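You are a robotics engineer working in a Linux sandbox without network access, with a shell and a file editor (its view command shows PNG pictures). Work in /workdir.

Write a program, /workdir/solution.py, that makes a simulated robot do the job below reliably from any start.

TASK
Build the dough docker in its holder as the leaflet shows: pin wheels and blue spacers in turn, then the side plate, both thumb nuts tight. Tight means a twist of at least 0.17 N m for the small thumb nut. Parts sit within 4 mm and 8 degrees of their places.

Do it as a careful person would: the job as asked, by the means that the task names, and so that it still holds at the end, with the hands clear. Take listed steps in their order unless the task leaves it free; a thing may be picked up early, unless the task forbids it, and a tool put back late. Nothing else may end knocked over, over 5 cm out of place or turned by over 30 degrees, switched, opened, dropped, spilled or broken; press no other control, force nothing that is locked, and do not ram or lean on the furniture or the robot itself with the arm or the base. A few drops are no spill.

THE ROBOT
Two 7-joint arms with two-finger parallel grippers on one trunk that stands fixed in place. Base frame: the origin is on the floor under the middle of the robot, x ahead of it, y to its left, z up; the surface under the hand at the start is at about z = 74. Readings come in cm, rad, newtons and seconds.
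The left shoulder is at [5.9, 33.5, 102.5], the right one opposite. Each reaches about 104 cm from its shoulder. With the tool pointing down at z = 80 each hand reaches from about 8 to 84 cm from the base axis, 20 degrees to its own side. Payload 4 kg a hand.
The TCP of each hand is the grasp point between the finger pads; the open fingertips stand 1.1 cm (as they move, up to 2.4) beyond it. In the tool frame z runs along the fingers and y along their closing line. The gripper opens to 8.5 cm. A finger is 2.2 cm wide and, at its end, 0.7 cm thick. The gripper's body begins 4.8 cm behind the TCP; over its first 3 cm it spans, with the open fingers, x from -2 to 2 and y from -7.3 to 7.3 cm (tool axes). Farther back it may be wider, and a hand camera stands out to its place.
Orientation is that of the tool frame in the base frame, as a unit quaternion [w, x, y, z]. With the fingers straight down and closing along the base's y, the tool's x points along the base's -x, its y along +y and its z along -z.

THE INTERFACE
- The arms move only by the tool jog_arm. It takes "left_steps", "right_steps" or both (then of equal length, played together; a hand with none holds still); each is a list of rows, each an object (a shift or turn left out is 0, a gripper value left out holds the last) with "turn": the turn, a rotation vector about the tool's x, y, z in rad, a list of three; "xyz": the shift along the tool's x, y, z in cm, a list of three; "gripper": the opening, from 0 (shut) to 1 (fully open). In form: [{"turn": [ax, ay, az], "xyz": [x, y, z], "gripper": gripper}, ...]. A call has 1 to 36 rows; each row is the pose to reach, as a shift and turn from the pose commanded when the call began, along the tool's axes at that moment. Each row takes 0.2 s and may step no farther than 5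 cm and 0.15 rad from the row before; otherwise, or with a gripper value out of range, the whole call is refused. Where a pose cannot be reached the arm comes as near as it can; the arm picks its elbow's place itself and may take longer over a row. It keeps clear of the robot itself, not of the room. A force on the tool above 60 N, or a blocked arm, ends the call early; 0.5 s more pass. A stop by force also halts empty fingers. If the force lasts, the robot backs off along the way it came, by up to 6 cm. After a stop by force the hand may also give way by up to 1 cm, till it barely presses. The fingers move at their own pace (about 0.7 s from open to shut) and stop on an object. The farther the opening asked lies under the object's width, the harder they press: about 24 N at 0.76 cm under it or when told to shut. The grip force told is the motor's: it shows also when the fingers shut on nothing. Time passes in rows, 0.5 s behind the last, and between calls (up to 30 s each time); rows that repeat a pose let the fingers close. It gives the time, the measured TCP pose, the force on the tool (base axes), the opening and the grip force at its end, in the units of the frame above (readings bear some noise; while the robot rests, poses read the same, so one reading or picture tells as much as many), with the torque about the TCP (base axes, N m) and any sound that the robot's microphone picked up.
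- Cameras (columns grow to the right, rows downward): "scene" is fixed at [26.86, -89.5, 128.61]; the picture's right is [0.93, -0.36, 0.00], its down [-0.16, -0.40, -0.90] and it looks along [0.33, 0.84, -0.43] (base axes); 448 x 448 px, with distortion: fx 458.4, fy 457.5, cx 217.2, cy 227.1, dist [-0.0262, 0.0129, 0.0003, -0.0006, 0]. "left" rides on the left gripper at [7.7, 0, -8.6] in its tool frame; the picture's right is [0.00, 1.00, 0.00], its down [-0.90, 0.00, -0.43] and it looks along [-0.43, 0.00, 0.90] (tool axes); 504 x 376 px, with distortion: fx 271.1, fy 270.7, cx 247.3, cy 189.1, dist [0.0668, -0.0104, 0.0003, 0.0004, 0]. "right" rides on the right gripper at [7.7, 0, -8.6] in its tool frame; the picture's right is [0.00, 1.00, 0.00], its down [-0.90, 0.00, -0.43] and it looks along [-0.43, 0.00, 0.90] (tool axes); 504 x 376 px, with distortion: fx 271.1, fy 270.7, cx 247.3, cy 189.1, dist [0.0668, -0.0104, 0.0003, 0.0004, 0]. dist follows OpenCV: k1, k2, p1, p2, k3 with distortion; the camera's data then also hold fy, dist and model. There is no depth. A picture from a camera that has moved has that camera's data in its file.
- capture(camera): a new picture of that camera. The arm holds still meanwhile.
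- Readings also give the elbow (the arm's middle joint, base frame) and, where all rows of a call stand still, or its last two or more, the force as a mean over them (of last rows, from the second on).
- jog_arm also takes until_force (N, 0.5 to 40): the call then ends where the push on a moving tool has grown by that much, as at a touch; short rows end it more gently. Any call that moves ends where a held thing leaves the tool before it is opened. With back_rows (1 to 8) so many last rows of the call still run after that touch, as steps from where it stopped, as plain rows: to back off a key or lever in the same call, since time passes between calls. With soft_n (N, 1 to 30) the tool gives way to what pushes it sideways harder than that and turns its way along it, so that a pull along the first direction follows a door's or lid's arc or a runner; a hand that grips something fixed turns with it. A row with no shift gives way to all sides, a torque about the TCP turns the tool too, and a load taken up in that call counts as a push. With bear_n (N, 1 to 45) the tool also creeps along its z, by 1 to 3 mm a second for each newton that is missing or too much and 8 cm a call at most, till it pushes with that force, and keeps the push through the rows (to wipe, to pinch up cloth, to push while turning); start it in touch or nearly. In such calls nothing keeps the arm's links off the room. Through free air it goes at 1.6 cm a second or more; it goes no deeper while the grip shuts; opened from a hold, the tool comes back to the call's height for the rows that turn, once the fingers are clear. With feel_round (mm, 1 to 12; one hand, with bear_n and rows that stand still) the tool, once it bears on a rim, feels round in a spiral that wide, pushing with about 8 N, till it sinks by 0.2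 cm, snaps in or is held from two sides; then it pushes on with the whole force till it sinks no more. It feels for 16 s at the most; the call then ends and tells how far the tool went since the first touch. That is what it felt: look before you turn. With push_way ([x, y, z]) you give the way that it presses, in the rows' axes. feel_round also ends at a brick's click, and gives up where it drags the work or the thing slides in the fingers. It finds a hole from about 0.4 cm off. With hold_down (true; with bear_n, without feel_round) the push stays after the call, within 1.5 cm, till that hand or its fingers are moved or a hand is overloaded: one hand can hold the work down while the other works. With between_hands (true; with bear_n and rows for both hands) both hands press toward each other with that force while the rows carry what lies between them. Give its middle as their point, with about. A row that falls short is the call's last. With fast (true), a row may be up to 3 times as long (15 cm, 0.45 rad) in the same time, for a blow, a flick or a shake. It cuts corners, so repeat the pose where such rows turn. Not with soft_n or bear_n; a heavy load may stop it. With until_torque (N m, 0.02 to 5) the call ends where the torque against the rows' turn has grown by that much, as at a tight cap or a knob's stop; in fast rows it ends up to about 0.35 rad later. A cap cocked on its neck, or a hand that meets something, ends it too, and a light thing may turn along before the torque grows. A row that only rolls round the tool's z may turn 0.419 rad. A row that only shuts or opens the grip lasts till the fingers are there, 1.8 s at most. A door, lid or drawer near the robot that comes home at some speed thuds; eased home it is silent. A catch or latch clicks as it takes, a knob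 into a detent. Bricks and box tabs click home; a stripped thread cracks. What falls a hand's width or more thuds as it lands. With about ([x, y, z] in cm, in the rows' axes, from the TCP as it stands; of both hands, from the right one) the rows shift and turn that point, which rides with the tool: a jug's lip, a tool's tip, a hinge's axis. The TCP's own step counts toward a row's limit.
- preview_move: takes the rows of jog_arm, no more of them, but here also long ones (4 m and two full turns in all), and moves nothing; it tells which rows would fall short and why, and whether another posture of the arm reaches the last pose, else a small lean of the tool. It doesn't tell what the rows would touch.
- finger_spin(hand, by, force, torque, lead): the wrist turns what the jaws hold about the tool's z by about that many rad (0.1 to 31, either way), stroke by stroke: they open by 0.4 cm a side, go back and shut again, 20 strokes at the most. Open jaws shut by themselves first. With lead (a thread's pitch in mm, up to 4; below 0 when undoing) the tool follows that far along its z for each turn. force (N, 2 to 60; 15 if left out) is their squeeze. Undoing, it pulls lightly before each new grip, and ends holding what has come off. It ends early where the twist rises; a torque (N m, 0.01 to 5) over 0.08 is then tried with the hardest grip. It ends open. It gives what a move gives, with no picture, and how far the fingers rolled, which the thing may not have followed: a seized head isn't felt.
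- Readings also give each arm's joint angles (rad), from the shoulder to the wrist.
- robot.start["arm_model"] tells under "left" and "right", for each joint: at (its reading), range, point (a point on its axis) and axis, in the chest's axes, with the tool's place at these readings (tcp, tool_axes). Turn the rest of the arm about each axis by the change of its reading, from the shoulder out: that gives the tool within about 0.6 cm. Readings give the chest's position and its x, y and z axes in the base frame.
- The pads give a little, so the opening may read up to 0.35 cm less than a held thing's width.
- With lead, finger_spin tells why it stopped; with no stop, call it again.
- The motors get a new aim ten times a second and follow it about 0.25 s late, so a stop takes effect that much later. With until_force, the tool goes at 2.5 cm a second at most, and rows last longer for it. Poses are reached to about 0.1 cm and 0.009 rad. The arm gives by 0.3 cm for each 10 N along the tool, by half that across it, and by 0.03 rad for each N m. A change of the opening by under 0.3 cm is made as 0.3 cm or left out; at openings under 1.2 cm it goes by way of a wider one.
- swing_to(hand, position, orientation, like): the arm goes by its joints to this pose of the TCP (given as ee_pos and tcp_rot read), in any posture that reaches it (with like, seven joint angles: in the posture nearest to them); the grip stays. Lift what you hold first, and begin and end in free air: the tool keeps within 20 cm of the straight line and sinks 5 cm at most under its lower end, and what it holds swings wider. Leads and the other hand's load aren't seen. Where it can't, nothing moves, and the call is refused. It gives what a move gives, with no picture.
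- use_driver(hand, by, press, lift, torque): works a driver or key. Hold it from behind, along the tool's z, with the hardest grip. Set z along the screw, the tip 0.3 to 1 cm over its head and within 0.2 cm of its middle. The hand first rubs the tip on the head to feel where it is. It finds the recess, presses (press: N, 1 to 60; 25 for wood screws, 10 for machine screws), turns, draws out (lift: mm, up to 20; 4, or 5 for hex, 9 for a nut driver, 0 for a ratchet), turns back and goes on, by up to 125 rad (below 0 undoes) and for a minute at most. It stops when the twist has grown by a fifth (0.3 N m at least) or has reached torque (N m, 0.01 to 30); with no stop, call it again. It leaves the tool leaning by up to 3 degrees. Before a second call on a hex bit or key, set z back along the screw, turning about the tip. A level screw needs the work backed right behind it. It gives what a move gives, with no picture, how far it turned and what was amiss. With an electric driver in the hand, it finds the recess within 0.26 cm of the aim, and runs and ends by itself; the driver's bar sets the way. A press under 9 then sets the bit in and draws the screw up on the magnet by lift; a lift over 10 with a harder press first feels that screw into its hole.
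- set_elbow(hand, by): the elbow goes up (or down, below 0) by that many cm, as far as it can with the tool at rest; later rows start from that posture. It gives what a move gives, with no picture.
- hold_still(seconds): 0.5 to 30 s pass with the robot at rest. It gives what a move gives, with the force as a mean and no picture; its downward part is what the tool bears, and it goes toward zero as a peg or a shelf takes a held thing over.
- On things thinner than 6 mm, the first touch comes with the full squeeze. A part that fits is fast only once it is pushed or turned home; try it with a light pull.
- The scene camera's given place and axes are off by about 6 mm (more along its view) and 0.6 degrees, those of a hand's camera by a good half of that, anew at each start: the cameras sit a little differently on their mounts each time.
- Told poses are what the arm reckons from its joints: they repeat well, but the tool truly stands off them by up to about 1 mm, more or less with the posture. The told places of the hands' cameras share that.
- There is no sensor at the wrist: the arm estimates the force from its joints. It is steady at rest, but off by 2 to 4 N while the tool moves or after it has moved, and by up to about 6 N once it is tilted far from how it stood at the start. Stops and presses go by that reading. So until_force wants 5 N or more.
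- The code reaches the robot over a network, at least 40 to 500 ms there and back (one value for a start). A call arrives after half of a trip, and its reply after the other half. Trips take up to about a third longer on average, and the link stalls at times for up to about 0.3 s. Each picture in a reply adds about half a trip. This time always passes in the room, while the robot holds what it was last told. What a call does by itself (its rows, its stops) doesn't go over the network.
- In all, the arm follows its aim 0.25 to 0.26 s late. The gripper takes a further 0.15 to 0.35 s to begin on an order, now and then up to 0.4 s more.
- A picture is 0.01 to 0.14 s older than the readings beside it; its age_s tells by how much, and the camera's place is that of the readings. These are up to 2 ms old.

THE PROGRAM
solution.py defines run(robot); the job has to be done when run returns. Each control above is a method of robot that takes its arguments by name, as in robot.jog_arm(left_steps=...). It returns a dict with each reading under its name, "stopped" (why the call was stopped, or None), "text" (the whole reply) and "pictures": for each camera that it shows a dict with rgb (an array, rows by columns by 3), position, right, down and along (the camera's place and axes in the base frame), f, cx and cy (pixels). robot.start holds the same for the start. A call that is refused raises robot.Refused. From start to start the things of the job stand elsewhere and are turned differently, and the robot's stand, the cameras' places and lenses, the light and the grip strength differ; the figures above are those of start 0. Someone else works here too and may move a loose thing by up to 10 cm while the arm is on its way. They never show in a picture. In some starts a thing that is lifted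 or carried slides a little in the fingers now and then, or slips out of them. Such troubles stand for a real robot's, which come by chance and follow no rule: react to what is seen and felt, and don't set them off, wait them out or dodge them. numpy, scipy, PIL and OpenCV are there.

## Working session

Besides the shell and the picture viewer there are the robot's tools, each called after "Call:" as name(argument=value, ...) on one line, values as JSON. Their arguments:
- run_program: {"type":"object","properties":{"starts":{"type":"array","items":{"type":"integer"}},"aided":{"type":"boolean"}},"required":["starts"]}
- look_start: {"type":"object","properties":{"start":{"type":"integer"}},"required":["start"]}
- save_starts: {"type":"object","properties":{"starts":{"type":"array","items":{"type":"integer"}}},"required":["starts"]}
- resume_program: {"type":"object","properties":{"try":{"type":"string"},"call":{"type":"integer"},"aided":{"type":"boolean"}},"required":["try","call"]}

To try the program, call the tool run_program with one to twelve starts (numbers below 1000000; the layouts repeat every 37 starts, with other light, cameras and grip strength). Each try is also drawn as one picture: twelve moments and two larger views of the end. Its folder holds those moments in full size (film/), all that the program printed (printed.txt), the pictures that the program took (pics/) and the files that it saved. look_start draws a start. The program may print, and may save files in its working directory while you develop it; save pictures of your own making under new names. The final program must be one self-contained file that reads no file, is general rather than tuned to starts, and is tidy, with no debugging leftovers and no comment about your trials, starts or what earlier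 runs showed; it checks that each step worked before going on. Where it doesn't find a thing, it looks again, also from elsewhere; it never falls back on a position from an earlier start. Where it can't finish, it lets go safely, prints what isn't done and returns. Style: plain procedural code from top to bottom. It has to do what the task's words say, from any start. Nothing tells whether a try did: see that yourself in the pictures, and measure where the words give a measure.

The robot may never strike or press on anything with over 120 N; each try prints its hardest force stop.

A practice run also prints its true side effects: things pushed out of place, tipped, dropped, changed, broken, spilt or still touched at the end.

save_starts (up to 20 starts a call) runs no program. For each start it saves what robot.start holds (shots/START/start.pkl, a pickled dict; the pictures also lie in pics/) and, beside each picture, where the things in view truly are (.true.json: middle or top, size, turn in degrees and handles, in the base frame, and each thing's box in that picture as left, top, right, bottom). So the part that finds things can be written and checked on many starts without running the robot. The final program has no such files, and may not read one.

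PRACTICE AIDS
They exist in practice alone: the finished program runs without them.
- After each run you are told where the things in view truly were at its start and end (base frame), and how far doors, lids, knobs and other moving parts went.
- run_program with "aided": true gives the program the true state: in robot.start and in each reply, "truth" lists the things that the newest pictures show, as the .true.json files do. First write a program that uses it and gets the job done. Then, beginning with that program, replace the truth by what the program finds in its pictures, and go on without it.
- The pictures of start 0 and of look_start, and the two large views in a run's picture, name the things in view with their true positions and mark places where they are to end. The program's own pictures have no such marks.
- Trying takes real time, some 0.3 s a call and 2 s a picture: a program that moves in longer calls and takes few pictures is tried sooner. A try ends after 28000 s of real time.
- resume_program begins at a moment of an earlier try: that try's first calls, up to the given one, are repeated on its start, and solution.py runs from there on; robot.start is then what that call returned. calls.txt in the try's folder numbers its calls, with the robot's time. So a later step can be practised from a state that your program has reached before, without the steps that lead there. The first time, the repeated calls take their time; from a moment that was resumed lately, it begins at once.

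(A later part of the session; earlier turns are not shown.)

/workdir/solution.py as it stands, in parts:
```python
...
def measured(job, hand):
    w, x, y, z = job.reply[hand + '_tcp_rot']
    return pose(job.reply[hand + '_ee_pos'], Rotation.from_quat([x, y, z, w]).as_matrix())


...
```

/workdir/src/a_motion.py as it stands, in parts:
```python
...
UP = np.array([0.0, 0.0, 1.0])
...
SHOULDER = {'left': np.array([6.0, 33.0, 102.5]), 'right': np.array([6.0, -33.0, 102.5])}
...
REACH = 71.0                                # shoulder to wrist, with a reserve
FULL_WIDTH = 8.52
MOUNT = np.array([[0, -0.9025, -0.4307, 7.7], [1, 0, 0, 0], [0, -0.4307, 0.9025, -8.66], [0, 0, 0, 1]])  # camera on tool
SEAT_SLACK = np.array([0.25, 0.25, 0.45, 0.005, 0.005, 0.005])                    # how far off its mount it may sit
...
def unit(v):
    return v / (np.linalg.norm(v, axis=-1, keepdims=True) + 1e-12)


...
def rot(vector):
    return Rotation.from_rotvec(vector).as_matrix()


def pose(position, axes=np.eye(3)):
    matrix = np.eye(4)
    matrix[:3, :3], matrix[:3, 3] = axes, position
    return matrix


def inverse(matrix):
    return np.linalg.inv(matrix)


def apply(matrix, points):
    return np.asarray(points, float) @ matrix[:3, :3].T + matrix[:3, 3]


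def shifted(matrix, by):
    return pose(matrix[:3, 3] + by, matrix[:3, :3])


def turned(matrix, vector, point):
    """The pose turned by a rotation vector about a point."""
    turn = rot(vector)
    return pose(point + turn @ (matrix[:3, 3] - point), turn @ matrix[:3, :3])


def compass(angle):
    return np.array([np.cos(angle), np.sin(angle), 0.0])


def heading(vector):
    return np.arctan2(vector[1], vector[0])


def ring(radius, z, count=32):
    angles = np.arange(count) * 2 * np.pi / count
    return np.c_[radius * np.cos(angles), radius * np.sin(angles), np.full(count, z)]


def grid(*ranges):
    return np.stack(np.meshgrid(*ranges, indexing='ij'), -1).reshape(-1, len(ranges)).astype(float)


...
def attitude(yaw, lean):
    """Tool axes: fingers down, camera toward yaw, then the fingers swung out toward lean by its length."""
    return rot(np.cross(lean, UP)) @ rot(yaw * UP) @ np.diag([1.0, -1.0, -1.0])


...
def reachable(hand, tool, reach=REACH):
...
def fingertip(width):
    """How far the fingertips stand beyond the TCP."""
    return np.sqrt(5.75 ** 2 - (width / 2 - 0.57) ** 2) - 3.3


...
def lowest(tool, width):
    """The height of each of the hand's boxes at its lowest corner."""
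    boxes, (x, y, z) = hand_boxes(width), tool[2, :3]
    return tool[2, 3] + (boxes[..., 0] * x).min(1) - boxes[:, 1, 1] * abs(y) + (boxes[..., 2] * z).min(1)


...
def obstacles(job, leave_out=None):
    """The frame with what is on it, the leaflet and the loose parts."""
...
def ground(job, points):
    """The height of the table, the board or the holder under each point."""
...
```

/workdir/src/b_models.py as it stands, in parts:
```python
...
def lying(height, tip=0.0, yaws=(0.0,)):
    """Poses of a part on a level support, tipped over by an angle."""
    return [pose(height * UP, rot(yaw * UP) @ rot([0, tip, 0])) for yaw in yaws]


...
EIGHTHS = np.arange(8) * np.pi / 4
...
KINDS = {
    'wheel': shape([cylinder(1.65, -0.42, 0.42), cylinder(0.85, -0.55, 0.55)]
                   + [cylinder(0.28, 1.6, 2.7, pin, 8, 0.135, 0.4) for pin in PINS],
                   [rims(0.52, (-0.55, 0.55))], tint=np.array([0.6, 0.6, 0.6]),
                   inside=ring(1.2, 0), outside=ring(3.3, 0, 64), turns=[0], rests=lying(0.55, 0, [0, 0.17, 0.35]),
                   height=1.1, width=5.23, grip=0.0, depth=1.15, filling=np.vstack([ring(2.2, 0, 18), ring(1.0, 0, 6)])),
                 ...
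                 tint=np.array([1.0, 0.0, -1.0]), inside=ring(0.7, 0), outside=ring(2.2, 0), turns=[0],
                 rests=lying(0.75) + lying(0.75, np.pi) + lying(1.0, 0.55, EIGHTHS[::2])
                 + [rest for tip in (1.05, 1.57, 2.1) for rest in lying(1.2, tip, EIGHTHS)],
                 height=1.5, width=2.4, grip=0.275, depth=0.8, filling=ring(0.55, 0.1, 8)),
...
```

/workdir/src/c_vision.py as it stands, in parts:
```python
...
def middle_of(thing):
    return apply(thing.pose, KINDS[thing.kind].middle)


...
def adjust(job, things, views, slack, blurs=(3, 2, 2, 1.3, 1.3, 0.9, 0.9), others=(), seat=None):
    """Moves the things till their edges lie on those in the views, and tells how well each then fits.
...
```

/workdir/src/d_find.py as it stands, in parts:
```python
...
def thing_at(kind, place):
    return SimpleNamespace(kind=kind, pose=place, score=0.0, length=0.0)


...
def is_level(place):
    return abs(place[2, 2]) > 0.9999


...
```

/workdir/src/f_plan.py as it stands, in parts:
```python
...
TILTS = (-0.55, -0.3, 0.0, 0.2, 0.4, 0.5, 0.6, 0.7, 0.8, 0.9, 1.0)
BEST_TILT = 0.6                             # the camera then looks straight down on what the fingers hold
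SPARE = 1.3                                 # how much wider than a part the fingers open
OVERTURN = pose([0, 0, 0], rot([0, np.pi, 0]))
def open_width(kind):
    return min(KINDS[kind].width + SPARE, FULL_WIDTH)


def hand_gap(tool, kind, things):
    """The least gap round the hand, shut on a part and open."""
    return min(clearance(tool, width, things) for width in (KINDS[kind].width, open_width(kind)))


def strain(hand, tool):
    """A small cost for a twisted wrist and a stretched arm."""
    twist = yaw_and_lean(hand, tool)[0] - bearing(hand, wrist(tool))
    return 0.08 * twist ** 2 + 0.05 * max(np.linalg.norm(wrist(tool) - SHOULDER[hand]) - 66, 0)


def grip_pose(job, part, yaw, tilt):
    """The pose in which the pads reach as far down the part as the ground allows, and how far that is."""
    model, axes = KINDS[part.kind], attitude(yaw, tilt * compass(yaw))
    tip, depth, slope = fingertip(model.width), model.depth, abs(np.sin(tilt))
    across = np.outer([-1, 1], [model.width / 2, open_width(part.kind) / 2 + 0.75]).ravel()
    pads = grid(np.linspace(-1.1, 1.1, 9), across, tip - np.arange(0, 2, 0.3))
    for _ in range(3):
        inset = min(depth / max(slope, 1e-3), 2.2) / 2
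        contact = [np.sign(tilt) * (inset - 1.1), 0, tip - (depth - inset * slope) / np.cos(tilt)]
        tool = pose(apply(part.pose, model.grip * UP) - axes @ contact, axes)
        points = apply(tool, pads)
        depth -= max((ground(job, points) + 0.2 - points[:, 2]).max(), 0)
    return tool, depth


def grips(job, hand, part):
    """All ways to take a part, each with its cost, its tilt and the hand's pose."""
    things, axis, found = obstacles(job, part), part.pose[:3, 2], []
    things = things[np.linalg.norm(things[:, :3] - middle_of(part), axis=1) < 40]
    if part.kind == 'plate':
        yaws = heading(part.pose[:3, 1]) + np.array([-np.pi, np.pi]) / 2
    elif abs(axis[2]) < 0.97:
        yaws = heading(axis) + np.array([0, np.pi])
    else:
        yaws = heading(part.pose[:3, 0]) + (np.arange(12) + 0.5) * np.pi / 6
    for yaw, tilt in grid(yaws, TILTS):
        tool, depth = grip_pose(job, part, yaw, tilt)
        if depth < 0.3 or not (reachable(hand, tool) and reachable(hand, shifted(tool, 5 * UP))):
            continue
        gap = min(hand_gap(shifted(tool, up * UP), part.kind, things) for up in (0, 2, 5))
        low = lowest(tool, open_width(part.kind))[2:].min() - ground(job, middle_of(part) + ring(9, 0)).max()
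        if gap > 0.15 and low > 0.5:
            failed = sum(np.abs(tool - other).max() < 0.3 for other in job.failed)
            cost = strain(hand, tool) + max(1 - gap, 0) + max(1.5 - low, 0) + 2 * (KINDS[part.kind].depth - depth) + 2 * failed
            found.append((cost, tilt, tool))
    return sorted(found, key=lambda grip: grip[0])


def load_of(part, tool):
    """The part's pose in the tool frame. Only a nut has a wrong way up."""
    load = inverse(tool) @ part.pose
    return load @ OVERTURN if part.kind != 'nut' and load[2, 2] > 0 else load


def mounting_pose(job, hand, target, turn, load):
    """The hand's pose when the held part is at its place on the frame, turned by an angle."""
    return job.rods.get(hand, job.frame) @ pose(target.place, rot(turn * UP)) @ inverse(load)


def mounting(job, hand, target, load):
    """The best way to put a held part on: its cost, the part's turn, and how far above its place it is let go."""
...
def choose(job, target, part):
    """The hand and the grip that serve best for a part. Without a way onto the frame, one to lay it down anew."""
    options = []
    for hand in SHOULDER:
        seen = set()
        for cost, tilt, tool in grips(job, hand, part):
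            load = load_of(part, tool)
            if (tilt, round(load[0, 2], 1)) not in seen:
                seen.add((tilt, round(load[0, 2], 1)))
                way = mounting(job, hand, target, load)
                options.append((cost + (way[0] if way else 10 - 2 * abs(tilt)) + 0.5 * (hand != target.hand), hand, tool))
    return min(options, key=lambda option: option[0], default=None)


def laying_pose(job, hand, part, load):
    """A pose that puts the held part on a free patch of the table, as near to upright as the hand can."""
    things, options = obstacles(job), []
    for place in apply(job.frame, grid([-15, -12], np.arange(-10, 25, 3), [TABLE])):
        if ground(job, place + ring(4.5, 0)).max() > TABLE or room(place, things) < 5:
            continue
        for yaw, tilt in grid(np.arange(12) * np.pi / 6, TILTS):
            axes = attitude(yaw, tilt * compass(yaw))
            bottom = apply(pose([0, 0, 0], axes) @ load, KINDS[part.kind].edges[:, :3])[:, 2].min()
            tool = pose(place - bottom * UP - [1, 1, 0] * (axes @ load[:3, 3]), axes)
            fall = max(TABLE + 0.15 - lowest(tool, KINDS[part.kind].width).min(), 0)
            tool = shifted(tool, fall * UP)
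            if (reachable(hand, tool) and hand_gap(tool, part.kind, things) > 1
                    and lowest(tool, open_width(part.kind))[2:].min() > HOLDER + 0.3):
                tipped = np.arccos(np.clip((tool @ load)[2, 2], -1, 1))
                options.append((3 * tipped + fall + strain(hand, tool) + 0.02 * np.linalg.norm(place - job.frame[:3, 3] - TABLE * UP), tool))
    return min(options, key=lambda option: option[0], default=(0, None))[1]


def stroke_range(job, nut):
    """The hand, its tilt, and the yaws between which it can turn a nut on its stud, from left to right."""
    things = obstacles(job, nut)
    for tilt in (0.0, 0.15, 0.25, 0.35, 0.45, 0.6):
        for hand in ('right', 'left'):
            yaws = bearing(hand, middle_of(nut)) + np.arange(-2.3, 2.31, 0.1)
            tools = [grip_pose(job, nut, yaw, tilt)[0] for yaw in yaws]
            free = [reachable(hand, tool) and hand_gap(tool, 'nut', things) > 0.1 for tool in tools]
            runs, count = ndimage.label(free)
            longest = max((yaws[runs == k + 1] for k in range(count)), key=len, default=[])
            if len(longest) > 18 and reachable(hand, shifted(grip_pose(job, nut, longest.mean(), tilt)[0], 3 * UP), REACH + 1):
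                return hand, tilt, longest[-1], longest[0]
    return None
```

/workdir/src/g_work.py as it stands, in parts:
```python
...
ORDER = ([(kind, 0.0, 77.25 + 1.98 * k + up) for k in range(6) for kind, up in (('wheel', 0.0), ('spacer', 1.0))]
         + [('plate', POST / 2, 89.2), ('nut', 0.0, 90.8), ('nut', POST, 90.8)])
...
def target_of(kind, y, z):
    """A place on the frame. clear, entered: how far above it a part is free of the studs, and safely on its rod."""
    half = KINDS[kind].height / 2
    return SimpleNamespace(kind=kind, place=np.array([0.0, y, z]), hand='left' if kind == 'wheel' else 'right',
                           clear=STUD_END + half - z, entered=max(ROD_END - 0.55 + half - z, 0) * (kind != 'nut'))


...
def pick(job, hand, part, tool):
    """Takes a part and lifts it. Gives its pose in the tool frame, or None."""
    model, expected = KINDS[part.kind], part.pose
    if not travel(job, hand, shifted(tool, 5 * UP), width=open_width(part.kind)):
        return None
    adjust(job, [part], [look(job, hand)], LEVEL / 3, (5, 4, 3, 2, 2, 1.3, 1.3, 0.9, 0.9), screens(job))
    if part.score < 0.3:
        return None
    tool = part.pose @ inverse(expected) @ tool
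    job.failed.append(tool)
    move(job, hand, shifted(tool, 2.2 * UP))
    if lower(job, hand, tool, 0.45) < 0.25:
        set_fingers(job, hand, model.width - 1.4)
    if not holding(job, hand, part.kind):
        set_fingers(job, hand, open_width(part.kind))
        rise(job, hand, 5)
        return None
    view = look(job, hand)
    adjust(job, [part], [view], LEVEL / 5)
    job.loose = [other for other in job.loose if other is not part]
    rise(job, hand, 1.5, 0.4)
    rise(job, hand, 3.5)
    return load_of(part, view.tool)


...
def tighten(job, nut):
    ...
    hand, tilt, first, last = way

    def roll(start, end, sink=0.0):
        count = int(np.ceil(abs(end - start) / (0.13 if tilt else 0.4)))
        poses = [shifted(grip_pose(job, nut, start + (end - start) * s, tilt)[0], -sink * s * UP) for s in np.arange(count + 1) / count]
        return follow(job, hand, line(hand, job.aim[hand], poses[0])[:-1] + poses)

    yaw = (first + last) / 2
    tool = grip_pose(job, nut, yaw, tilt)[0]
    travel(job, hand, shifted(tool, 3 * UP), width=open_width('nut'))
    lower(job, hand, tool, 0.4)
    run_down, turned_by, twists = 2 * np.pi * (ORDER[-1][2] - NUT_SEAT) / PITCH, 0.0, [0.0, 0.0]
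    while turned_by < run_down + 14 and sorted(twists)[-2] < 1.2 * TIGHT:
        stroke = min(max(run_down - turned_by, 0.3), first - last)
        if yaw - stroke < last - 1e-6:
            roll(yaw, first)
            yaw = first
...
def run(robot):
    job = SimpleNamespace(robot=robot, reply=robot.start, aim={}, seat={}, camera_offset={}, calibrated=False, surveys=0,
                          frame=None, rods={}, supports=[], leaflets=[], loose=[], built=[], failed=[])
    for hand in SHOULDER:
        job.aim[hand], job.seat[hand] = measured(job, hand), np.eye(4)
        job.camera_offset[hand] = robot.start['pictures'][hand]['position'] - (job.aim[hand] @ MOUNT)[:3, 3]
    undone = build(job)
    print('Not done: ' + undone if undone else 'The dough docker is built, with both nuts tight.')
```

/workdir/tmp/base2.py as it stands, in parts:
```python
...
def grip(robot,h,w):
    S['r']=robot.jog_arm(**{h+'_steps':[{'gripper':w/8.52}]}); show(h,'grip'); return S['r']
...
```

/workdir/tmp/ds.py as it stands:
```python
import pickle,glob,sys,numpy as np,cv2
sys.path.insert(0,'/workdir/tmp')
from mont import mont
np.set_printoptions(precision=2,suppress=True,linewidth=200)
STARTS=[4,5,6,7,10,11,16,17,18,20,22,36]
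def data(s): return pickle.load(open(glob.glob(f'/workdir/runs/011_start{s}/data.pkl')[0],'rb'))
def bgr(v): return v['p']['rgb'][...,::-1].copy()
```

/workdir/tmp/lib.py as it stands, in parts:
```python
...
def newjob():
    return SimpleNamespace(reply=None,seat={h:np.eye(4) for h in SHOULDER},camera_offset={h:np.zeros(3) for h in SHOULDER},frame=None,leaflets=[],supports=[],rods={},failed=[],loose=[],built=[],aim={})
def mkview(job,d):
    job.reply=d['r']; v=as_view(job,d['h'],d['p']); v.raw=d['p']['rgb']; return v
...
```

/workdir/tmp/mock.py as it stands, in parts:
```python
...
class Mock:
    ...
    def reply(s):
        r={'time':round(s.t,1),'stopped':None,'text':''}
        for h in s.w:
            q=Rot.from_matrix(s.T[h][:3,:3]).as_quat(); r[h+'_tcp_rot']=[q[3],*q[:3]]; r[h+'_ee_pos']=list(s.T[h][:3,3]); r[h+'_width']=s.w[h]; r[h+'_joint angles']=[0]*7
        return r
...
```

View /workdir/tmp/a.png

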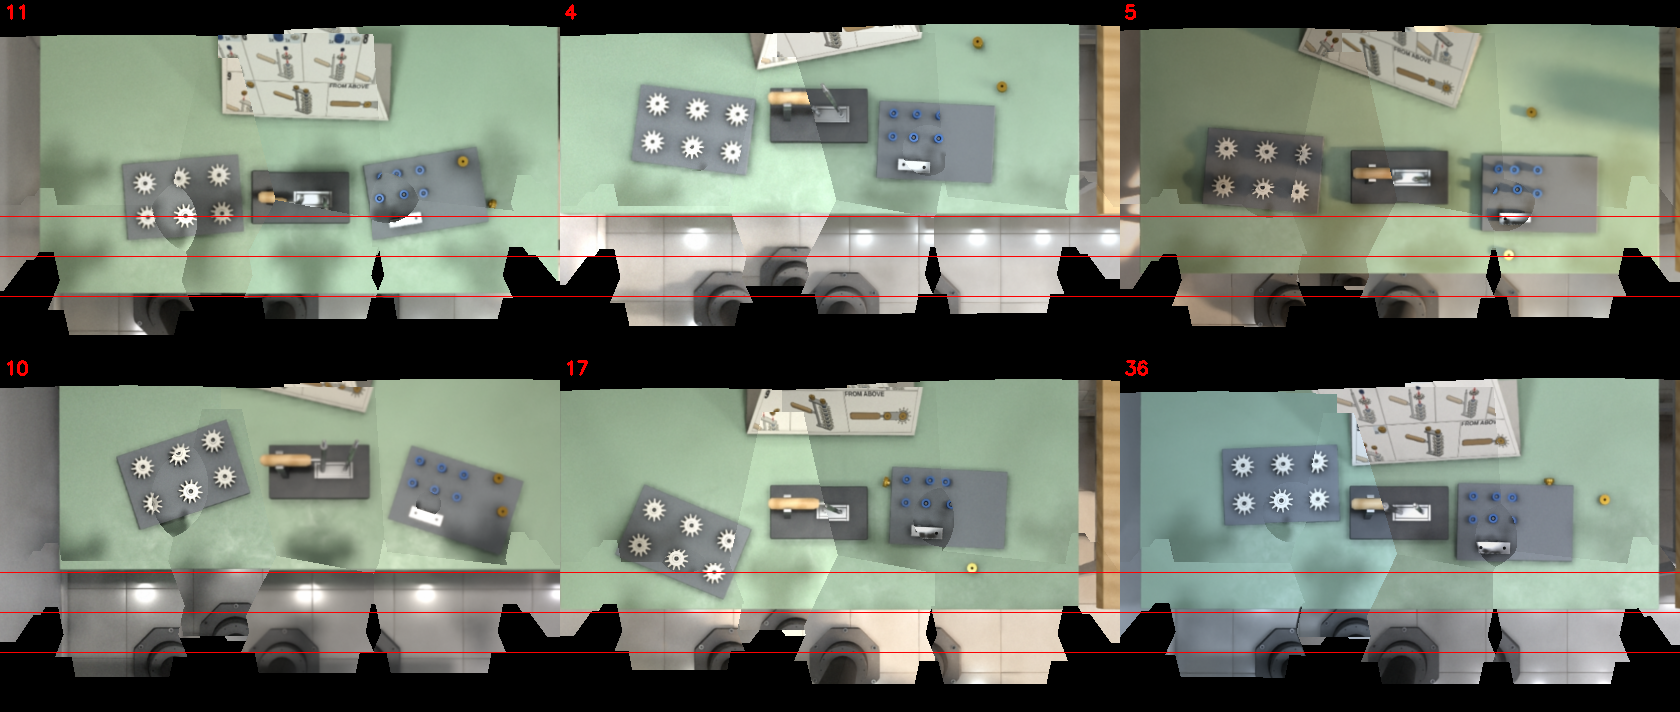

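```bash
cd /workdir; python3 - <<'E'
p='src/f_plan.py'; s=open(p).read()
a=s.index("def grip_pose"); b=s.index("def load_of")
s=s[:a]+'''def grip_pose(job, part, yaw, tilt):
    """The pose that has the part as far from the pads' edges as the ground allows, and how far that is."""
    model, axes = KINDS[part.kind], attitude(yaw, tilt * compass(yaw))
    tip, middle = fingertip(model.width), apply(part.pose, model.grip * UP)
    across = np.outer([-1, 1], [model.width / 2, open_width(part.kind) / 2 + 0.75]).ravel()
    pads = np.vstack([grid(np.linspace(-1.1, 1.1, 12), across, [0]), grid([-1.1, 1.1], across, -np.arange(0.2, 2, 0.2))]) @ axes.T
    best = None
    for side in (0, -0.15, 0.15, -0.3, 0.3, -0.45, 0.45, -0.6, 0.6, -0.75, 0.75):
        start = middle - side * axes[:, 0]
        inward = (model.depth + (pads + start - middle)[:, 2].min()) / np.cos(tilt)
        for _ in range(2):
            points = start + inward * axes[:, 2] + pads
            inward -= max((ground(job, points) + 0.2 - points[:, 2]).max(), 0) / np.cos(tilt)
        hold = min(inward, 1.1 - abs(side))
        if best is None or hold > best[1] + 0.02:
            best = pose(start + (inward - tip) * axes[:, 2], axes), hold
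    return best


def grips(job, hand, part):
    """All ways to take a part, each with its cost, its tilt and the hand's pose."""
    things, axis, found = obstacles(job, part), part.pose[:3, 2], []
    things = things[np.linalg.norm(things[:, :3] - middle_of(part), axis=1) < 40]
    if part.kind == 'plate':
        yaws = heading(part.pose[:3, 1]) + np.array([-np.pi, np.pi]) / 2
    elif abs(axis[2]) < 0.97:
        yaws = heading(axis) + np.array([0, np.pi])
    else:
        yaws = heading(part.pose[:3, 0]) + (np.arange(12) + 0.5) * np.pi / 6
    for yaw, tilt in grid(yaws, TILTS):
        if not reachable(hand, pose(middle_of(part), attitude(yaw, tilt * compass(yaw))), REACH + 2):
            continue
        tool, hold = grip_pose(job, part, yaw, tilt)
        if hold < 0.3 or not (reachable(hand, tool) and reachable(hand, shifted(tool, 5 * UP))):
            continue
        gap = min(hand_gap(shifted(tool, up * UP), part.kind, things) for up in (0, 2, 5))
        low = lowest(tool, open_width(part.kind))[2:].min() - ground(job, middle_of(part) + ring(9, 0)).max()
        if gap > 0.15 and low > 0.5:
            failed = sum(np.abs(tool - other).max() < 0.3 for other in job.failed)
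            cost = strain(hand, tool) + max(1 - gap, 0) + max(1.5 - low, 0) + 6 * max(0.55 - hold, 0) + 2 * failed
            found.append((cost, tilt, tool))
    return sorted(found, key=lambda grip: grip[0])


'''+s[b:]
a=s.index("                tipped = np.arccos(np.clip((tool @ load)"); b=s.index("    return min(options, key=lambda option: option[0], default=(0, None))[1]")
s=s[:a]+'''                top, away = (tool @ load)[:3, 2], place - SHOULDER['right']
                cost = 3 * np.arccos(np.clip(top[2], -1, 1)) + max(top @ compass(heading(away)), 0) + fall
                options.append((cost + strain(hand, tool) + 0.02 * abs(np.hypot(*away[:2]) - 48), tool))
'''+s[b:]
s=s.replace("BEST_TILT = 0.6                             # the camera then looks straight down on what the fingers hold\n","")
open(p,'w').write(s)
p='src/b_models.py'; s=open(p).read()
s=s.replace("lying(1.0, 0.55, EIGHTHS[::2])\n                 + [rest for tip in (1.05, 1.57, 2.1) for rest in lying(1.2, tip, EIGHTHS)]","[rest for tip in (0.5, 1.05, 1.57, 2.1) for rest in lying(1.2, tip, EIGHTHS)]").replace("lying(0.75, np.pi) + [rest","lying(0.75, np.pi)\n                 + [rest")
open(p,'w').write(s)
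E
grep -n -A4 "'nut': shape" src/b_models.py; cd tmp;  python3 t18.py
```

```text
84:    'nut': shape([cylinder(1.2, -0.2, 0.75), cylinder(0.7, -0.75, -0.2)], [rims(0.33, (-0.75, 0.75))],
85-                 tint=np.array([1.0, 0.0, -1.0]), inside=ring(0.7, 0), outside=ring(2.2, 0), turns=[0],
86-                 rests=lying(0.75) + lying(0.75, np.pi)
87-                 + [rest for tip in (0.5, 1.05, 1.57, 2.1) for rest in lying(1.2, tip, EIGHTHS)],
88-                 height=1.5, width=2.4, grip=0.275, depth=0.8, filling=ring(0.55, 0.1, 8)),
== 11 [ 53.13 -60.73  75.26] head toward -107.0 tilt 91.0 bearing -30.0 dist 55.0
   -107.0 -0.6:d0.1 rel59 ok0.5 | -0.3:d0.1 rel73 no | 0.0:d0.1 rel91 no | 0.2:d-0.0 rel102 no | 0.4:d-0.1 rel113 no | 0.5:d-0.1 rel119 no | 0.6:d-0.2 rel125 no | 0.7:d-0.2 rel131 no | 0.8:d-0.3 rel136 no | 0.9:d-0.4 rel142 no | 1.0:d-0.2 rel148 no
   73.0 -0.6:d-0.2 rel-122 no | -0.3:d-0.1 rel-108 no | 0.0:d0.1 rel-91 no | 0.2:d0.1 rel-79 no | 0.4:d0.1 rel-68 ok1.8 | 0.5:d0.1 rel-62 ok1.7 | 0.6:d0.0 rel-56 ok1.6 | 0.7:d-0.0 rel-50 ok1.5 | 0.8:d0.0 rel-45 ok1.4 | 0.9:d0.1 rel-39 ok1.3 | 1.0:d0.0 rel-33 ok1.2
== 16 [ 58.36 -48.44  74.95] head toward 169.0 tilt 91.0 bearing -16.0 dist 55.0
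   169.0 -0.6:- | -0.3:- | 0.0:- | 0.2:- | 0.4:- | 0.5:- | 0.6:- | 0.7:- | 0.8:- | 0.9:- | 1.0:-
   -11.0 -0.6:d0.5 rel-122 no | -0.3:d0.6 rel-107 no | 0.0:d0.7 rel-90 no | 0.2:d0.5 rel-79 no | 0.4:d0.3 rel-67 ok2.0 | 0.5:d0.4 rel-62 no | 0.6:d0.5 rel-56 no | 0.7:d0.5 rel-50 ok2.8 | 0.8:d0.5 rel-44 ok2.4 | 0.9:d0.5 rel-39 ok1.9 | 1.0:d0.5 rel-33 ok1.6
== 17 [ 71.94 -19.79  75.12] head toward 76.0 tilt 93.0 bearing 11.0 dist 67.0
   76.0 -0.6:- | -0.3:- | 0.0:d0.7 rel93 no | 0.2:d0.7 rel104 no | 0.4:d0.6 rel116 no | 0.5:d0.5 rel121 no | 0.6:d0.5 rel127 no | 0.7:d0.5 rel133 no | 0.8:d0.5 rel139 no | 0.9:d0.4 GAP rel144 no | 1.0:d0.4 GAP LOW rel150 no
   -104.0 -0.6:d0.5 rel-124 no | -0.3:d0.6 rel-110 no | 0.0:d0.7 rel-93 no | 0.2:d0.5 rel-81 no | 0.4:- | 0.5:- | 0.6:- | 0.7:- | 0.8:- | 0.9:- | 1.0:-
== 18 [ 70.79 -57.    75.15] head toward 19.0 tilt 59.0 bearing -20.0 dist 69.0
   19.0 -0.6:- | -0.3:- | 0.0:d0.8 rel58 ok0.4 | 0.2:d0.7 rel70 ok0.6 | 0.4:d0.6 rel81 no | 0.5:d0.6 rel87 no | 0.6:d0.5 rel93 no | 0.7:d0.5 rel98 no | 0.8:d0.5 rel104 no | 0.9:d0.5 rel110 no | 1.0:d0.5 rel116 no
   -161.0 -0.6:d0.5 rel-90 no | -0.3:d0.6 rel-75 no | 0.0:d0.8 rel-58 ok1.8 | 0.2:- | 0.4:- | 0.5:- | 0.6:- | 0.7:- | 0.8:- | 0.9:- | 1.0:-
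== 20 [ 59.56 -30.74  75.04] head toward 90.0 tilt 61.0 bearing 2.0 dist 54.0
   90.0 -0.6:d0.4 GAP rel29 ok0.1 | -0.3:d0.4 GAP rel44 ok0.1 | 0.0:d0.8 rel61 ok0.4 | 0.2:d0.7 rel72 no | 0.4:d0.6 rel84 no | 0.5:d0.6 rel89 no | 0.6:d0.5 rel95 no | 0.7:d0.5 rel101 no | 0.8:d0.5 rel107 no | 0.9:d0.5 rel112 no | 1.0:d0.5 GAP LOW rel118 no
   -90.0 -0.6:d0.5 rel-92 no | -0.3:d0.6 rel-78 no | 0.0:d0.8 rel-61 ok1.8 | 0.2:d0.5 rel-49 ok1.6 | 0.4:d0.4 GAP rel-38 ok1.4 | 0.5:d0.4 GAP rel-32 ok1.3 | 0.6:d0.5 GAP rel-26 ok1.2 | 0.7:d0.5 GAP rel-21 ok1.2 | 0.8:d0.5 GAP rel-15 ok1.0 | 0.9:d0.5 GAP rel-9 ok0.9 | 1.0:d0.5 GAP LOW rel-4 ok0.8
== 22 [ 56.18 -57.18  75.27] head toward -174.0 tilt 62.0 bearing -26.0 dist 56.0
   -174.0 -0.6:d0.5 rel30 ok0.1 | -0.3:d0.4 rel44 ok0.2 | 0.0:d0.5 rel62 ok0.4 | 0.2:- | 0.4:- | 0.5:- | 0.6:- | 0.7:- | 0.8:- | 0.9:- | 1.0:-
   6.0 -0.6:d0.5 rel-93 no | -0.3:d0.6 rel-79 no | 0.0:d0.5 rel-62 ok1.8 | 0.2:d0.5 rel-50 ok1.6 | 0.4:d0.5 rel-39 ok1.5 | 0.5:d0.5 rel-33 ok1.5 | 0.6:d0.5 rel-27 ok1.3 | 0.7:d0.5 rel-21 ok1.2 | 0.8:d0.5 rel-16 ok1.2 | 0.9:d0.5 rel-10 ok1.1 | 1.0:d0.5 rel-4 ok1.0
== 36 [ 72.19 -45.52  75.09] head toward -1.0 tilt 73.0 bearing -11.0 dist 67.0
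   -1.0 -0.6:- | -0.3:- | 0.0:d0.7 rel73 no | 0.2:d0.7 rel84 no | 0.4:d0.6 rel96 no | 0.5:d0.6 rel101 no | 0.6:d0.5 rel107 no | 0.7:d0.5 rel113 no | 0.8:d0.5 rel119 no | 0.9:d0.5 rel124 no | 1.0:d0.4 rel130 no
   179.0 -0.6:- | -0.3:- | 0.0:- | 0.2:- | 0.4:- | 0.5:- | 0.6:- | 0.7:- | 0.8:- | 0.9:- | 1.0:-
```

```bash
cd /workdir; python3 - <<'E'
p='src/f_plan.py'; s=open(p).read()
a=s.index("def grip_pose"); b=s.index("def mounting_pose")
s=s[:a]+'''def pitched(yaw, tilt):
    """Tool axes with the fingers swung toward the camera's side, their closing line level."""
    return attitude(yaw, tilt * compass(yaw))


def grip_pose(job, part, axes):
    """The pose that has the part as far from the pads' edges as the ground allows, and how far that is."""
    model = KINDS[part.kind]
    tip, middle = fingertip(model.width), apply(part.pose, model.grip * UP)
    across = np.outer([-1, 1], [model.width / 2, open_width(part.kind) / 2 + 0.75]).ravel()
    pads = np.vstack([grid(np.linspace(-1.1, 1.1, 12), across, [0]), grid([-1.1, 1.1], across, -np.arange(0.2, 2, 0.2))]) @ axes.T
    best = None
    for side in (0, -0.15, 0.15, -0.3, 0.3, -0.45, 0.45, -0.6, 0.6, -0.75, 0.75):
        start = middle - side * axes[:, 0]
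        inward = (model.depth - 1.1 * abs(axes[2, 0]) - side * axes[2, 0]) / -axes[2, 2]
        for _ in range(2):
            points = start + inward * axes[:, 2] + pads
            inward += max((ground(job, points) + 0.2 - points[:, 2]).max(), 0) / axes[2, 2]
        hold = min(inward, 1.1 - abs(side))
        if best is None or hold > best[1] + 0.02:
            best = pose(start + (inward - tip) * axes[:, 2], axes), hold
    return best


def approaches(part):
    """Tool axes that have the part's rim, or the plate's ends, between the pads, each with a cost for being askew."""
    axis = part.pose[:3, 2]
    if part.kind == 'plate':
        yaws = heading(part.pose[:3, 1]) + np.array([-np.pi, np.pi]) / 2
    elif abs(axis[2]) > 0.97:
        yaws = heading(part.pose[:3, 0]) + (np.arange(12) + 0.5) * np.pi / 6
    else:
        return [(rot(roll * axis) @ pitched(heading(axis) + yaw + skew, tilt), abs(roll) + 4 * abs(skew))
                for yaw, tilt, roll, skew in grid([0, np.pi], TILTS, [0, -0.25, 0.25], [0, -0.25, 0.25])]
    return [(pitched(yaw, tilt), 0.0) for yaw, tilt in grid(yaws, TILTS)]


def grips(job, hand, part):
    """All ways to take a part, each as its cost and the hand's pose."""
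    things, found = obstacles(job, part), []
    things = things[np.linalg.norm(things[:, :3] - middle_of(part), axis=1) < 40]
    for axes, cost in approaches(part):
        if not reachable(hand, pose(middle_of(part), axes), REACH + 2):
            continue
        tool, hold = grip_pose(job, part, axes)
        if hold < 0.1 or not (reachable(hand, tool) and reachable(hand, shifted(tool, 5 * UP))):
            continue
        gap = min(hand_gap(shifted(tool, up * UP), part.kind, things) for up in (0, 2, 5))
        low = lowest(tool, open_width(part.kind))[2:].min() - ground(job, middle_of(part) + ring(9, 0)).max()
        if gap > 0.15 and low > 0.5:
            cost += 2 * sum(np.abs(tool - other).max() < 0.3 for other in job.tried)
            found.append((cost + strain(hand, tool) + max(1 - gap, 0) + max(1.5 - low, 0) + 40 * max(0.55 - hold, 0) ** 2, tool))
    return sorted(found, key=lambda grip: grip[0])


def load_of(part, tool):
    """The part's pose in the tool frame once the pads have squared it up. Only a nut has a wrong way up."""
    load = inverse(tool) @ part.pose
    axis = load[:3, 2]
    load = turned(load, np.cross(axis, unit(axis * [1, 0, 1])), load[:3, 3])
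    load[1, 3] = 0.0
    return load @ OVERTURN if part.kind != 'nut' and load[2, 2] > 0 else load


'''+s[b:]
a=s.index("        seen = set()"); b=s.index("    return min(options, key=lambda option: option[0], default=None)")
s=s[:a]+'''        seen = set()
        for cost, tool in grips(job, hand, part):
            load = load_of(part, tool)
            angle = round(np.arctan2(load[0, 2], -load[2, 2]), 1)
            if angle not in seen:
                seen.add(angle)
                way = mounting(job, hand, target, load)
                cost += way[0] if way else 3 + 1.5 * abs(angle)
                options.append((cost + 0.5 * (hand != target.hand), hand, tool))
'''+s[b:]
s=s.replace("axes = attitude(yaw, tilt * compass(yaw))\n            bottom","axes = pitched(yaw, tilt)\n            bottom")
s=s.replace("grip_pose(job, nut, yaw, tilt)","grip_pose(job, nut, pitched(yaw, tilt))").replace("grip_pose(job, nut, longest.mean(), tilt)","grip_pose(job, nut, pitched(longest.mean(), tilt))")
open(p,'w').write(s)
p='src/g_work.py'; s=open(p).read()
s=s.replace("job.failed.append","job.tried.append").replace("failed=[]","tried=[]")
s=s.replace("grip_pose(job, nut, start + (end - start) * s, tilt)","grip_pose(job, nut, pitched(start + (end - start) * s, tilt))").replace("grip_pose(job, nut, yaw, tilt)","grip_pose(job, nut, pitched(yaw, tilt))")
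s=s.replace('''    adjust(job, [part], [view], LEVEL / 5)
''','''    part.pose = view.tool @ load_of(part, view.tool)
    adjust(job, [part], [view], np.diag([0.15, 0.15, 0.01, 0, 0, 0.03]))
''').replace("    return load_of(part, view.tool)\n","    return inverse(view.tool) @ part.pose\n")
open(p,'w').write(s)
E
cd tmp; sed -i 's/failed=\[\]/tried=[]/' lib.py; cat > t18.py <<'E'
from lib import *
np.set_printoptions(precision=2,suppress=True,linewidth=220)
for s in (11,16,17,18,20,22,36):
    job=pickle.load(open(f'job{s}.pkl','rb')); job.tried=[]; t0=time.time()
    part=[p for p in job.loose if p.kind=='nut' and not is_level(p.pose)][0]
    job.loose=[part]
    job.built=[thing_at(k,job.frame@pose([0,y,z])) for k,y,z in ORDER[:13]]; tg=target_of('nut',0,90.8)
    for k in range(3):
        axis=part.pose[:3,2]
        print('==',s,part.pose[:3,3],'head toward',np.degrees(heading(axis)).round(),'tilt',np.degrees(np.arccos(axis[2])).round())
        c=choose(job,tg,part)
        if c is None: print('NONE'); break
        cost,hand,tool=c; ld=load_of(part,tool); w=mounting(job,hand,tg,ld)
        print('    ',hand,'cost %.1f'%cost,'yaw',np.degrees(heading(tool[:3,0])).round(),'x,y up',tool[2,:2],'hold %.2f'%grip_pose(job,part,tool[:3,:3])[1],'rel',np.degrees(np.arctan2(ld[0,2],-ld[2,2])).round(),w,round(time.time()-t0))
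        if w: break
        job.loose=[]; t=laying_pose(job,hand,part,ld); job.loose=[part]
        part.pose=t@ld
E
python3 t18.py
```

```text
== 11 [ 53.13 -60.73  75.26] head toward -107.0 tilt 91.0
     right cost 2.7 yaw -93.0 x,y up [-0.52 -0.  ] hold 0.43 rel 60.0 (np.float64(1.1062374311427057), np.float64(0.7853981633974483), np.float64(0.0)) 1
== 16 [ 58.36 -48.44  74.95] head toward 169.0 tilt 91.0
     right cost 2.4 yaw -11.0 x,y up [ 0.78 -0.  ] hold 0.50 rel -39.0 (np.float64(1.931171181837484), np.float64(1.0471975511965976), np.float64(0.0)) 0
== 17 [ 71.94 -19.79  75.12] head toward 76.0 tilt 93.0
     right cost 5.6 yaw 76.0 x,y up [0. 0.] hold 0.65 rel 93.0 None 0
== 17 [ 49.47 -13.05  75.02] head toward 120.0 tilt 42.0
     right cost 0.3 yaw 120.0 x,y up [-0.3  0. ] hold 0.64 rel 25.0 (np.float64(0.1754370302076486), np.float64(0.2617993877991494), np.float64(0.0)) 3
== 18 [ 70.79 -57.    75.15] head toward 19.0 tilt 59.0
     right cost 0.6 yaw 19.0 x,y up [0. 0.] hold 0.80 rel 59.0 (np.float64(0.36055244102130346), np.float64(0.5235987755982988), np.float64(0.0)) 0
== 20 [ 59.56 -30.74  75.04] head toward 90.0 tilt 61.0
     right cost 1.2 yaw 90.0 x,y up [0. 0.] hold 0.80 rel 61.0 (np.float64(0.40076101823778904), np.float64(0.2617993877991494), np.float64(0.0)) 1
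== 22 [ 56.18 -57.18  75.27] head toward -174.0 tilt 62.0
     right cost 0.5 yaw -174.0 x,y up [-0.52  0.  ] hold 0.54 rel 31.0 (np.float64(0.07586666492768047), np.float64(0.2617993877991494), np.float64(0.0)) 1
== 36 [ 72.19 -45.52  75.09] head toward -1.0 tilt 73.0
     right cost 5.1 yaw -1.0 x,y up [0. 0.] hold 0.65 rel 73.0 None 0
== 36 [ 49.5  -12.03  74.95] head toward -60.0 tilt 22.0
     right cost 0.3 yaw -60.0 x,y up [ 0.2 -0. ] hold 0.65 rel 33.0 (np.float64(0.0749219271185565), np.float64(0.2617993877991494), np.float64(0.0)) 4
```

```bash
cd /workdir; cat > src/z_debug.py <<'E'


# ======== development only
import time as _time, pickle as _pickle, traceback as _tb, functools as _ft
np.set_printoptions(precision=2, suppress=True, linewidth=250)
_L = SimpleNamespace(f=None, t0=0, depth=0, n=0, job=None, views=[], calls=0, truth=None, quiet=0, events=[])
def _log(*a):
    t = _L.job.reply['time'] if _L.job else 0
    print('%6.1f %5d c%-4d' % (t, _time.time() - _L.t0, _L.calls), '  ' * _L.depth, *a, file=_L.f, flush=True)
def _short(v):
    if isinstance(v, np.ndarray) and v.shape == (4, 4): return 'P%s z%s' % (v[:3, 3].round(2), v[:3, 2].round(2))
    if isinstance(v, SimpleNamespace):
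        if hasattr(v, 'robot'): return ''
        if hasattr(v, 'score'): return '%s(%s s%.2f)' % (v.kind, _short(v.pose), v.score)
        if hasattr(v, 'rgb'): return 'view%s' % getattr(v, 'n', '')
        if hasattr(v, 'clear'): return 'target(%s %s)' % (v.kind, v.place)
    if isinstance(v, (list, tuple)): return '[' + ', '.join(map(_short, v)) + ']'
    if isinstance(v, (float, np.floating)): return '%.2f' % v
    return str(v)
class _Robot:
    def __init__(s, r): s.r = r; s.start = r.start; s.Refused = r.Refused
    def __getattr__(s, name):
        def call(**k):
            rep = getattr(s.r, name)(**k); _L.calls += 1
            if rep.get('truth'): _L.truth = rep['truth']
            odd = [l for l in rep['text'].split('\n') if not l.startswith(('left', 'right', 'chest', 'time', 'truth', 'It is', 'picture'))]
            if name != 'capture' and odd: _log('!!', name, odd)
            return rep
        return call
def _wrap(name, quiet=False, before=True):
    f = globals()[name]
    @_ft.wraps(f)
    def g(*a, **k):
        if _L.quiet: return f(*a, **k)
        if before: _log('>', name, ' '.join(_short(x) for x in a))
        _L.depth += 1; _L.quiet += quiet
        try: r = f(*a, **k)
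        finally: _L.depth -= 1; _L.quiet -= quiet
        _log('<', name, _short(r))
        _L.events.append((name, r))
        return r
    globals()[name] = g
for _n in 'take_stock measure_rods pick mount line_up in_place lay_down add_part tighten calibrate examine lower'.split(): _wrap(_n)
for _n in 'find_fixtures find_parts identify choose mounting stroke_range laying_pose'.split(): _wrap(_n, True, False)
_follow, _look, _adjust, _fingers, _run, _build = follow, look, adjust, set_fingers, run, build
def follow(job, hand, poses, width=None, **o):
    poses = list(poses); r = _follow(job, hand, poses, width, **o); m = measured(job, hand); R = job.reply
    _log('go', hand[0], len(poses), m[:3, 3], 'e', ((m - poses[-1])[:3, 3] * 10).round(1), 'a%.0f' % (1000 * np.linalg.norm(Rotation.from_matrix(m[:3, :3].T @ poses[-1][:3, :3]).as_rotvec())),
         'F', R[hand + '_contact_force'], 'Mz', R[hand + '_moment'][2], 'w', R[hand + '_width'], np.array(R[hand + '_joint angles']).round(1), '' if r else 'NOT ARRIVED')
    return r
def set_fingers(job, hand, width):
    m = job.reply[hand + '_moment'][2]; r = _fingers(job, hand, width); R = job.reply
    _log('fingers %.2f -> %.2f' % (width, r), R[hand + '_finger_force'], 'F', R[hand + '_contact_force'], 'twist %.2f' % (m - R[hand + '_moment'][2]))
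    return r
def look(job, hand):
    v = _look(job, hand); _L.n += 1; v.n = _L.n
    _L.views.append({k: x for k, x in vars(v).items() if k not in ('rgb', 'slopes')} | {'seat': dict(job.seat), 'truth': _L.truth, 'fits': []})
    _log('look', v.n)
    return v
def adjust(job, things, views, slack, *a, **k):
    old = [t.pose for t in things]; _adjust(job, things, views, slack, *a, **k)
    if _L.quiet: return
    for t, o in zip(things, old):
        note = ''
        for v in views: _L.views[v.n - 1]['fits'].append((t.kind, t.pose, o, t.score, v.tool, list(v.held)))
        p = t.pose if not views or np.abs(views[-1].tool - np.eye(4)).max() > 0 else _L.views[views[-1].n - 1]['tool'] @ t.pose
        if _L.truth:
            T = [(np.array(x['centre']) - ([0, 8.3, x['centre'][2]] if t.kind == 'rods' else 0), x['tilt']) for x in _L.truth if {'rods': 'frame'}.get(t.kind, t.kind) in x['name']]
            if T: c, tl = min(T, key=lambda c: np.linalg.norm(c[0] - p[:3, 3])); note = 'vs truth %s tilt %s/%.0f' % (p[:3, 3] - c, tl, np.degrees(np.arccos(min(abs(p[2, 2]), 1))))
        _log('fit', t.kind, 's%.2f L%d' % (t.score, t.length), t.pose[:3, 3], 'moved', (t.pose - o)[:3, 3], np.degrees(Rotation.from_matrix(t.pose[:3, :3] @ o[:3, :3].T).as_rotvec()).round(0), note)
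def build(job):
    _L.job = job
    return _build(job)
def run(robot):
    _L.f = open('log.txt', 'w'); _L.t0 = _time.time()
    try: _run(_Robot(robot))
    except Exception: _log(_tb.format_exc()); print(_tb.format_exc()[-500:])
    _pickle.dump(_L.views, open('views.pkl', 'wb'))
    j = _L.job; _pickle.dump(SimpleNamespace(**{k: v for k, v in vars(j).items() if k not in ('robot', 'reply')}), open('job.pkl', 'wb'))
    print('built', len(j.built), 'surveys', j.surveys, 'line_ups', sum(n == 'line_up' for n, r in _L.events), 'twists', [round(r, 2) for n, r in _L.events if n == 'tighten'], 'sim', j.reply['time'], 'real', round(_time.time() - _L.t0))
E
cat > mk.sh <<'E'
#!/bin/sh
# dev: with logging; final: without
cd /workdir
if [ "$1" = final ]; then cat src/[a-y]_*.py > solution.py; else cat src/[a-z]_*.py > solution.py; fi
python3 -c "import ast;ast.parse(open('/workdir/solution.py').read())" && wc -l solution.py
E
chmod +x mk.sh; ./mk.sh; python3 -m pyflakes solution.py 2>/dev/null | head; cd tmp; python3 - <<'E'
import pickle,numpy as np
from lib import *
for n in (0,5,11):
    st=pickle.load(open(f'/workdir/shots/{n}/start.pkl','rb')); job=newjob(); job.reply=st
    print([ (h,(st['pictures'][h]['position']-(measured(job,h)@MOUNT)[:3,3]).round(2)) for h in SHOULDER])
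print(load(5)[0].camera_offset, load(11)[0].camera_offset)
E
```

```text
1258 solution.py
[('left', array([ 0.04, -0.11, -0.04])), ('right', array([ 0.05, -0.02,  0.02]))]
[('left', array([ 0.1 ,  0.1 , -0.03])), ('right', array([ 0.04, -0.01,  0.04]))]
[('left', array([ 0.12,  0.07, -0.03])), ('right', array([ 0.03, -0.  , -0.03]))]
{'left': array([ 0.07,  0.11, -0.03]), 'right': array([0.  , 0.  , 0.01])} {'left': array([ 0.11,  0.07, -0.02]), 'right': array([ 0.02, -0.01,  0.01])}
```

```bash
cd /workdir/tmp; python3 - <<'E'
from lib import *
for s in (5,11,17):
    D=data(s); job=newjob()
    for h in SHOULDER:
        o=np.array([mkview(job,d).tool[:3,3]-d['r'][h+'_ee_pos'] for d in D['views'] if d['h']==h])
        print(s,h,np.median(o,0).round(3),o.std(0).round(3),np.abs(o-np.median(o,0)).max(0).round(3))
print(D['views'][3]['p'].keys(), D['views'][3]['p']['right'], D['views'][3]['p']['position'])
job,V,T=load(17)
for d,v in list(zip(D['views'],V))[:10]:
    job.reply=d['r']; print(np.round(Rotation.from_matrix(measured(job,d['h'])[:3,:3].T@v.tool[:3,:3]).as_rotvec()*1000,1), np.round(Rotation.from_matrix(d['aim'][:3,:3].T@v.tool[:3,:3]).as_rotvec()*1000,1))
E
```

```text
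5 left [ 0.07  0.11 -0.03] [0.01 0.02 0.01] [0.03 0.05 0.03]
5 right [0.   0.   0.01] [0.02 0.03 0.02] [0.05 0.08 0.07]
11 left [ 0.1   0.07 -0.03] [0.03 0.02 0.03] [0.06 0.05 0.06]
11 right [ 0.02 -0.01  0.01] [0.03 0.02 0.02] [0.05 0.05 0.05]
17 left [ 0.05 -0.11 -0.03] [0.03 0.02 0.02] [0.05 0.04 0.05]
17 right [ 0.01 -0.02 -0.01] [0.02 0.02 0.01] [0.05 0.06 0.03]
dict_keys(['position', 'right', 'down', 'along', 'f', 'cx', 'cy', 'fy', 'dist', 'model', 'age_s', 'rgb']) [ 0. -1.  0.] [ 44.36 -15.07 119.31]
[-0.8  2.1  1. ] [ 1.6  2.1 -0.4]
[-0.7  0.4  1. ] [ 1.7  2.3 -0.4]
[-0.5  2.4  2.9] [ 0.6  2.4 -1. ]
[-0.8  0.5  3. ] [ 0.2  2.4 -0.9]
[-0.3 -0.1  0.6] [-4.8  0.4 -0. ]
[-1.5  0.6  0.8] [-2.1 -0.2  1.4]
[ 0.6 -0.3  1.6] [-5.4 -2.2  2.3]
[-1.5  1.3 -0. ] [4.  2.  0.8]
[-1.7  0.9  2.3] [2.5 2.5 0.6]
[-0.8  1.1  2.3] [-3.1 -1.3 -1.5]
```

```bash
cd /workdir/tmp; python3 - <<'E'
from lib import *
np.set_printoptions(precision=3,suppress=True)
for h in SHOULDER:
    A=[];b=[]
    for i,s in enumerate(STARTS):
        D=data(s); job=newjob()
        for d in D['views']:
            if d['h']==h:
                v=mkview(job,d); M=np.zeros((3,3+36)); M[:,:3]=v.tool[:3,:3]; M[:,3+3*i:6+3*i]=np.eye(3); A.append(M); b.append(d['p']['position']-d['r'][h+'_ee_pos'])
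    x=np.linalg.lstsq(np.vstack(A),np.concatenate(b),rcond=None)[0]; print(h,x[:3])
    for i,s in enumerate(STARTS[:5]):
        st=pickle.load(open(f'/workdir/shots/{s}/start.pkl','rb')); job.reply=st
        print('   ',x[3+3*i:6+3*i], st['pictures'][h]['position']-apply(measured(job,h),x[:3]))
E
```

```text
left [ 7.685 -0.002 -8.613]
    [0.138 0.002 0.025] [0.135 0.002 0.027]
    [0.065 0.113 0.026] [0.085 0.102 0.017]
    [ 0.073 -0.083  0.017] [ 0.095 -0.088  0.017]
    [0.119 0.04  0.016] [ 0.095  0.042 -0.003]
    [-0.029  0.108  0.02 ] [-0.018  0.137  0.013]
right [ 7.684  0.001 -8.606]
    [ 0.004 -0.032  0.063] [ 0.021 -0.018  0.079]
    [0.001 0.001 0.076] [ 0.021 -0.013  0.089]
    [-0.01  -0.016  0.059] [-0.019 -0.013  0.049]
    [ 0.012 -0.039  0.063] [ 0.041 -0.023  0.059]
    [0.008 0.008 0.055] [ 0.011 -0.001  0.089]
```

```bash
cd /workdir; sed -i 's/-0.4307, 7.7\], \[1, 0, 0, 0\], \[0, -0.4307, 0.9025, -8.66\]/-0.4307, 7.685], [1, 0, 0, 0], [0, -0.4307, 0.9025, -8.61]/' src/a_motion.py; grep -n "^MOUNT" src/a_motion.py; ./mk.sh
```

```text
23:MOUNT = np.array([[0, -0.9025, -0.4307, 7.685], [1, 0, 0, 0], [0, -0.4307, 0.9025, -8.61], [0, 0, 0, 1]])  # camera on tool
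1258 solution.py
```

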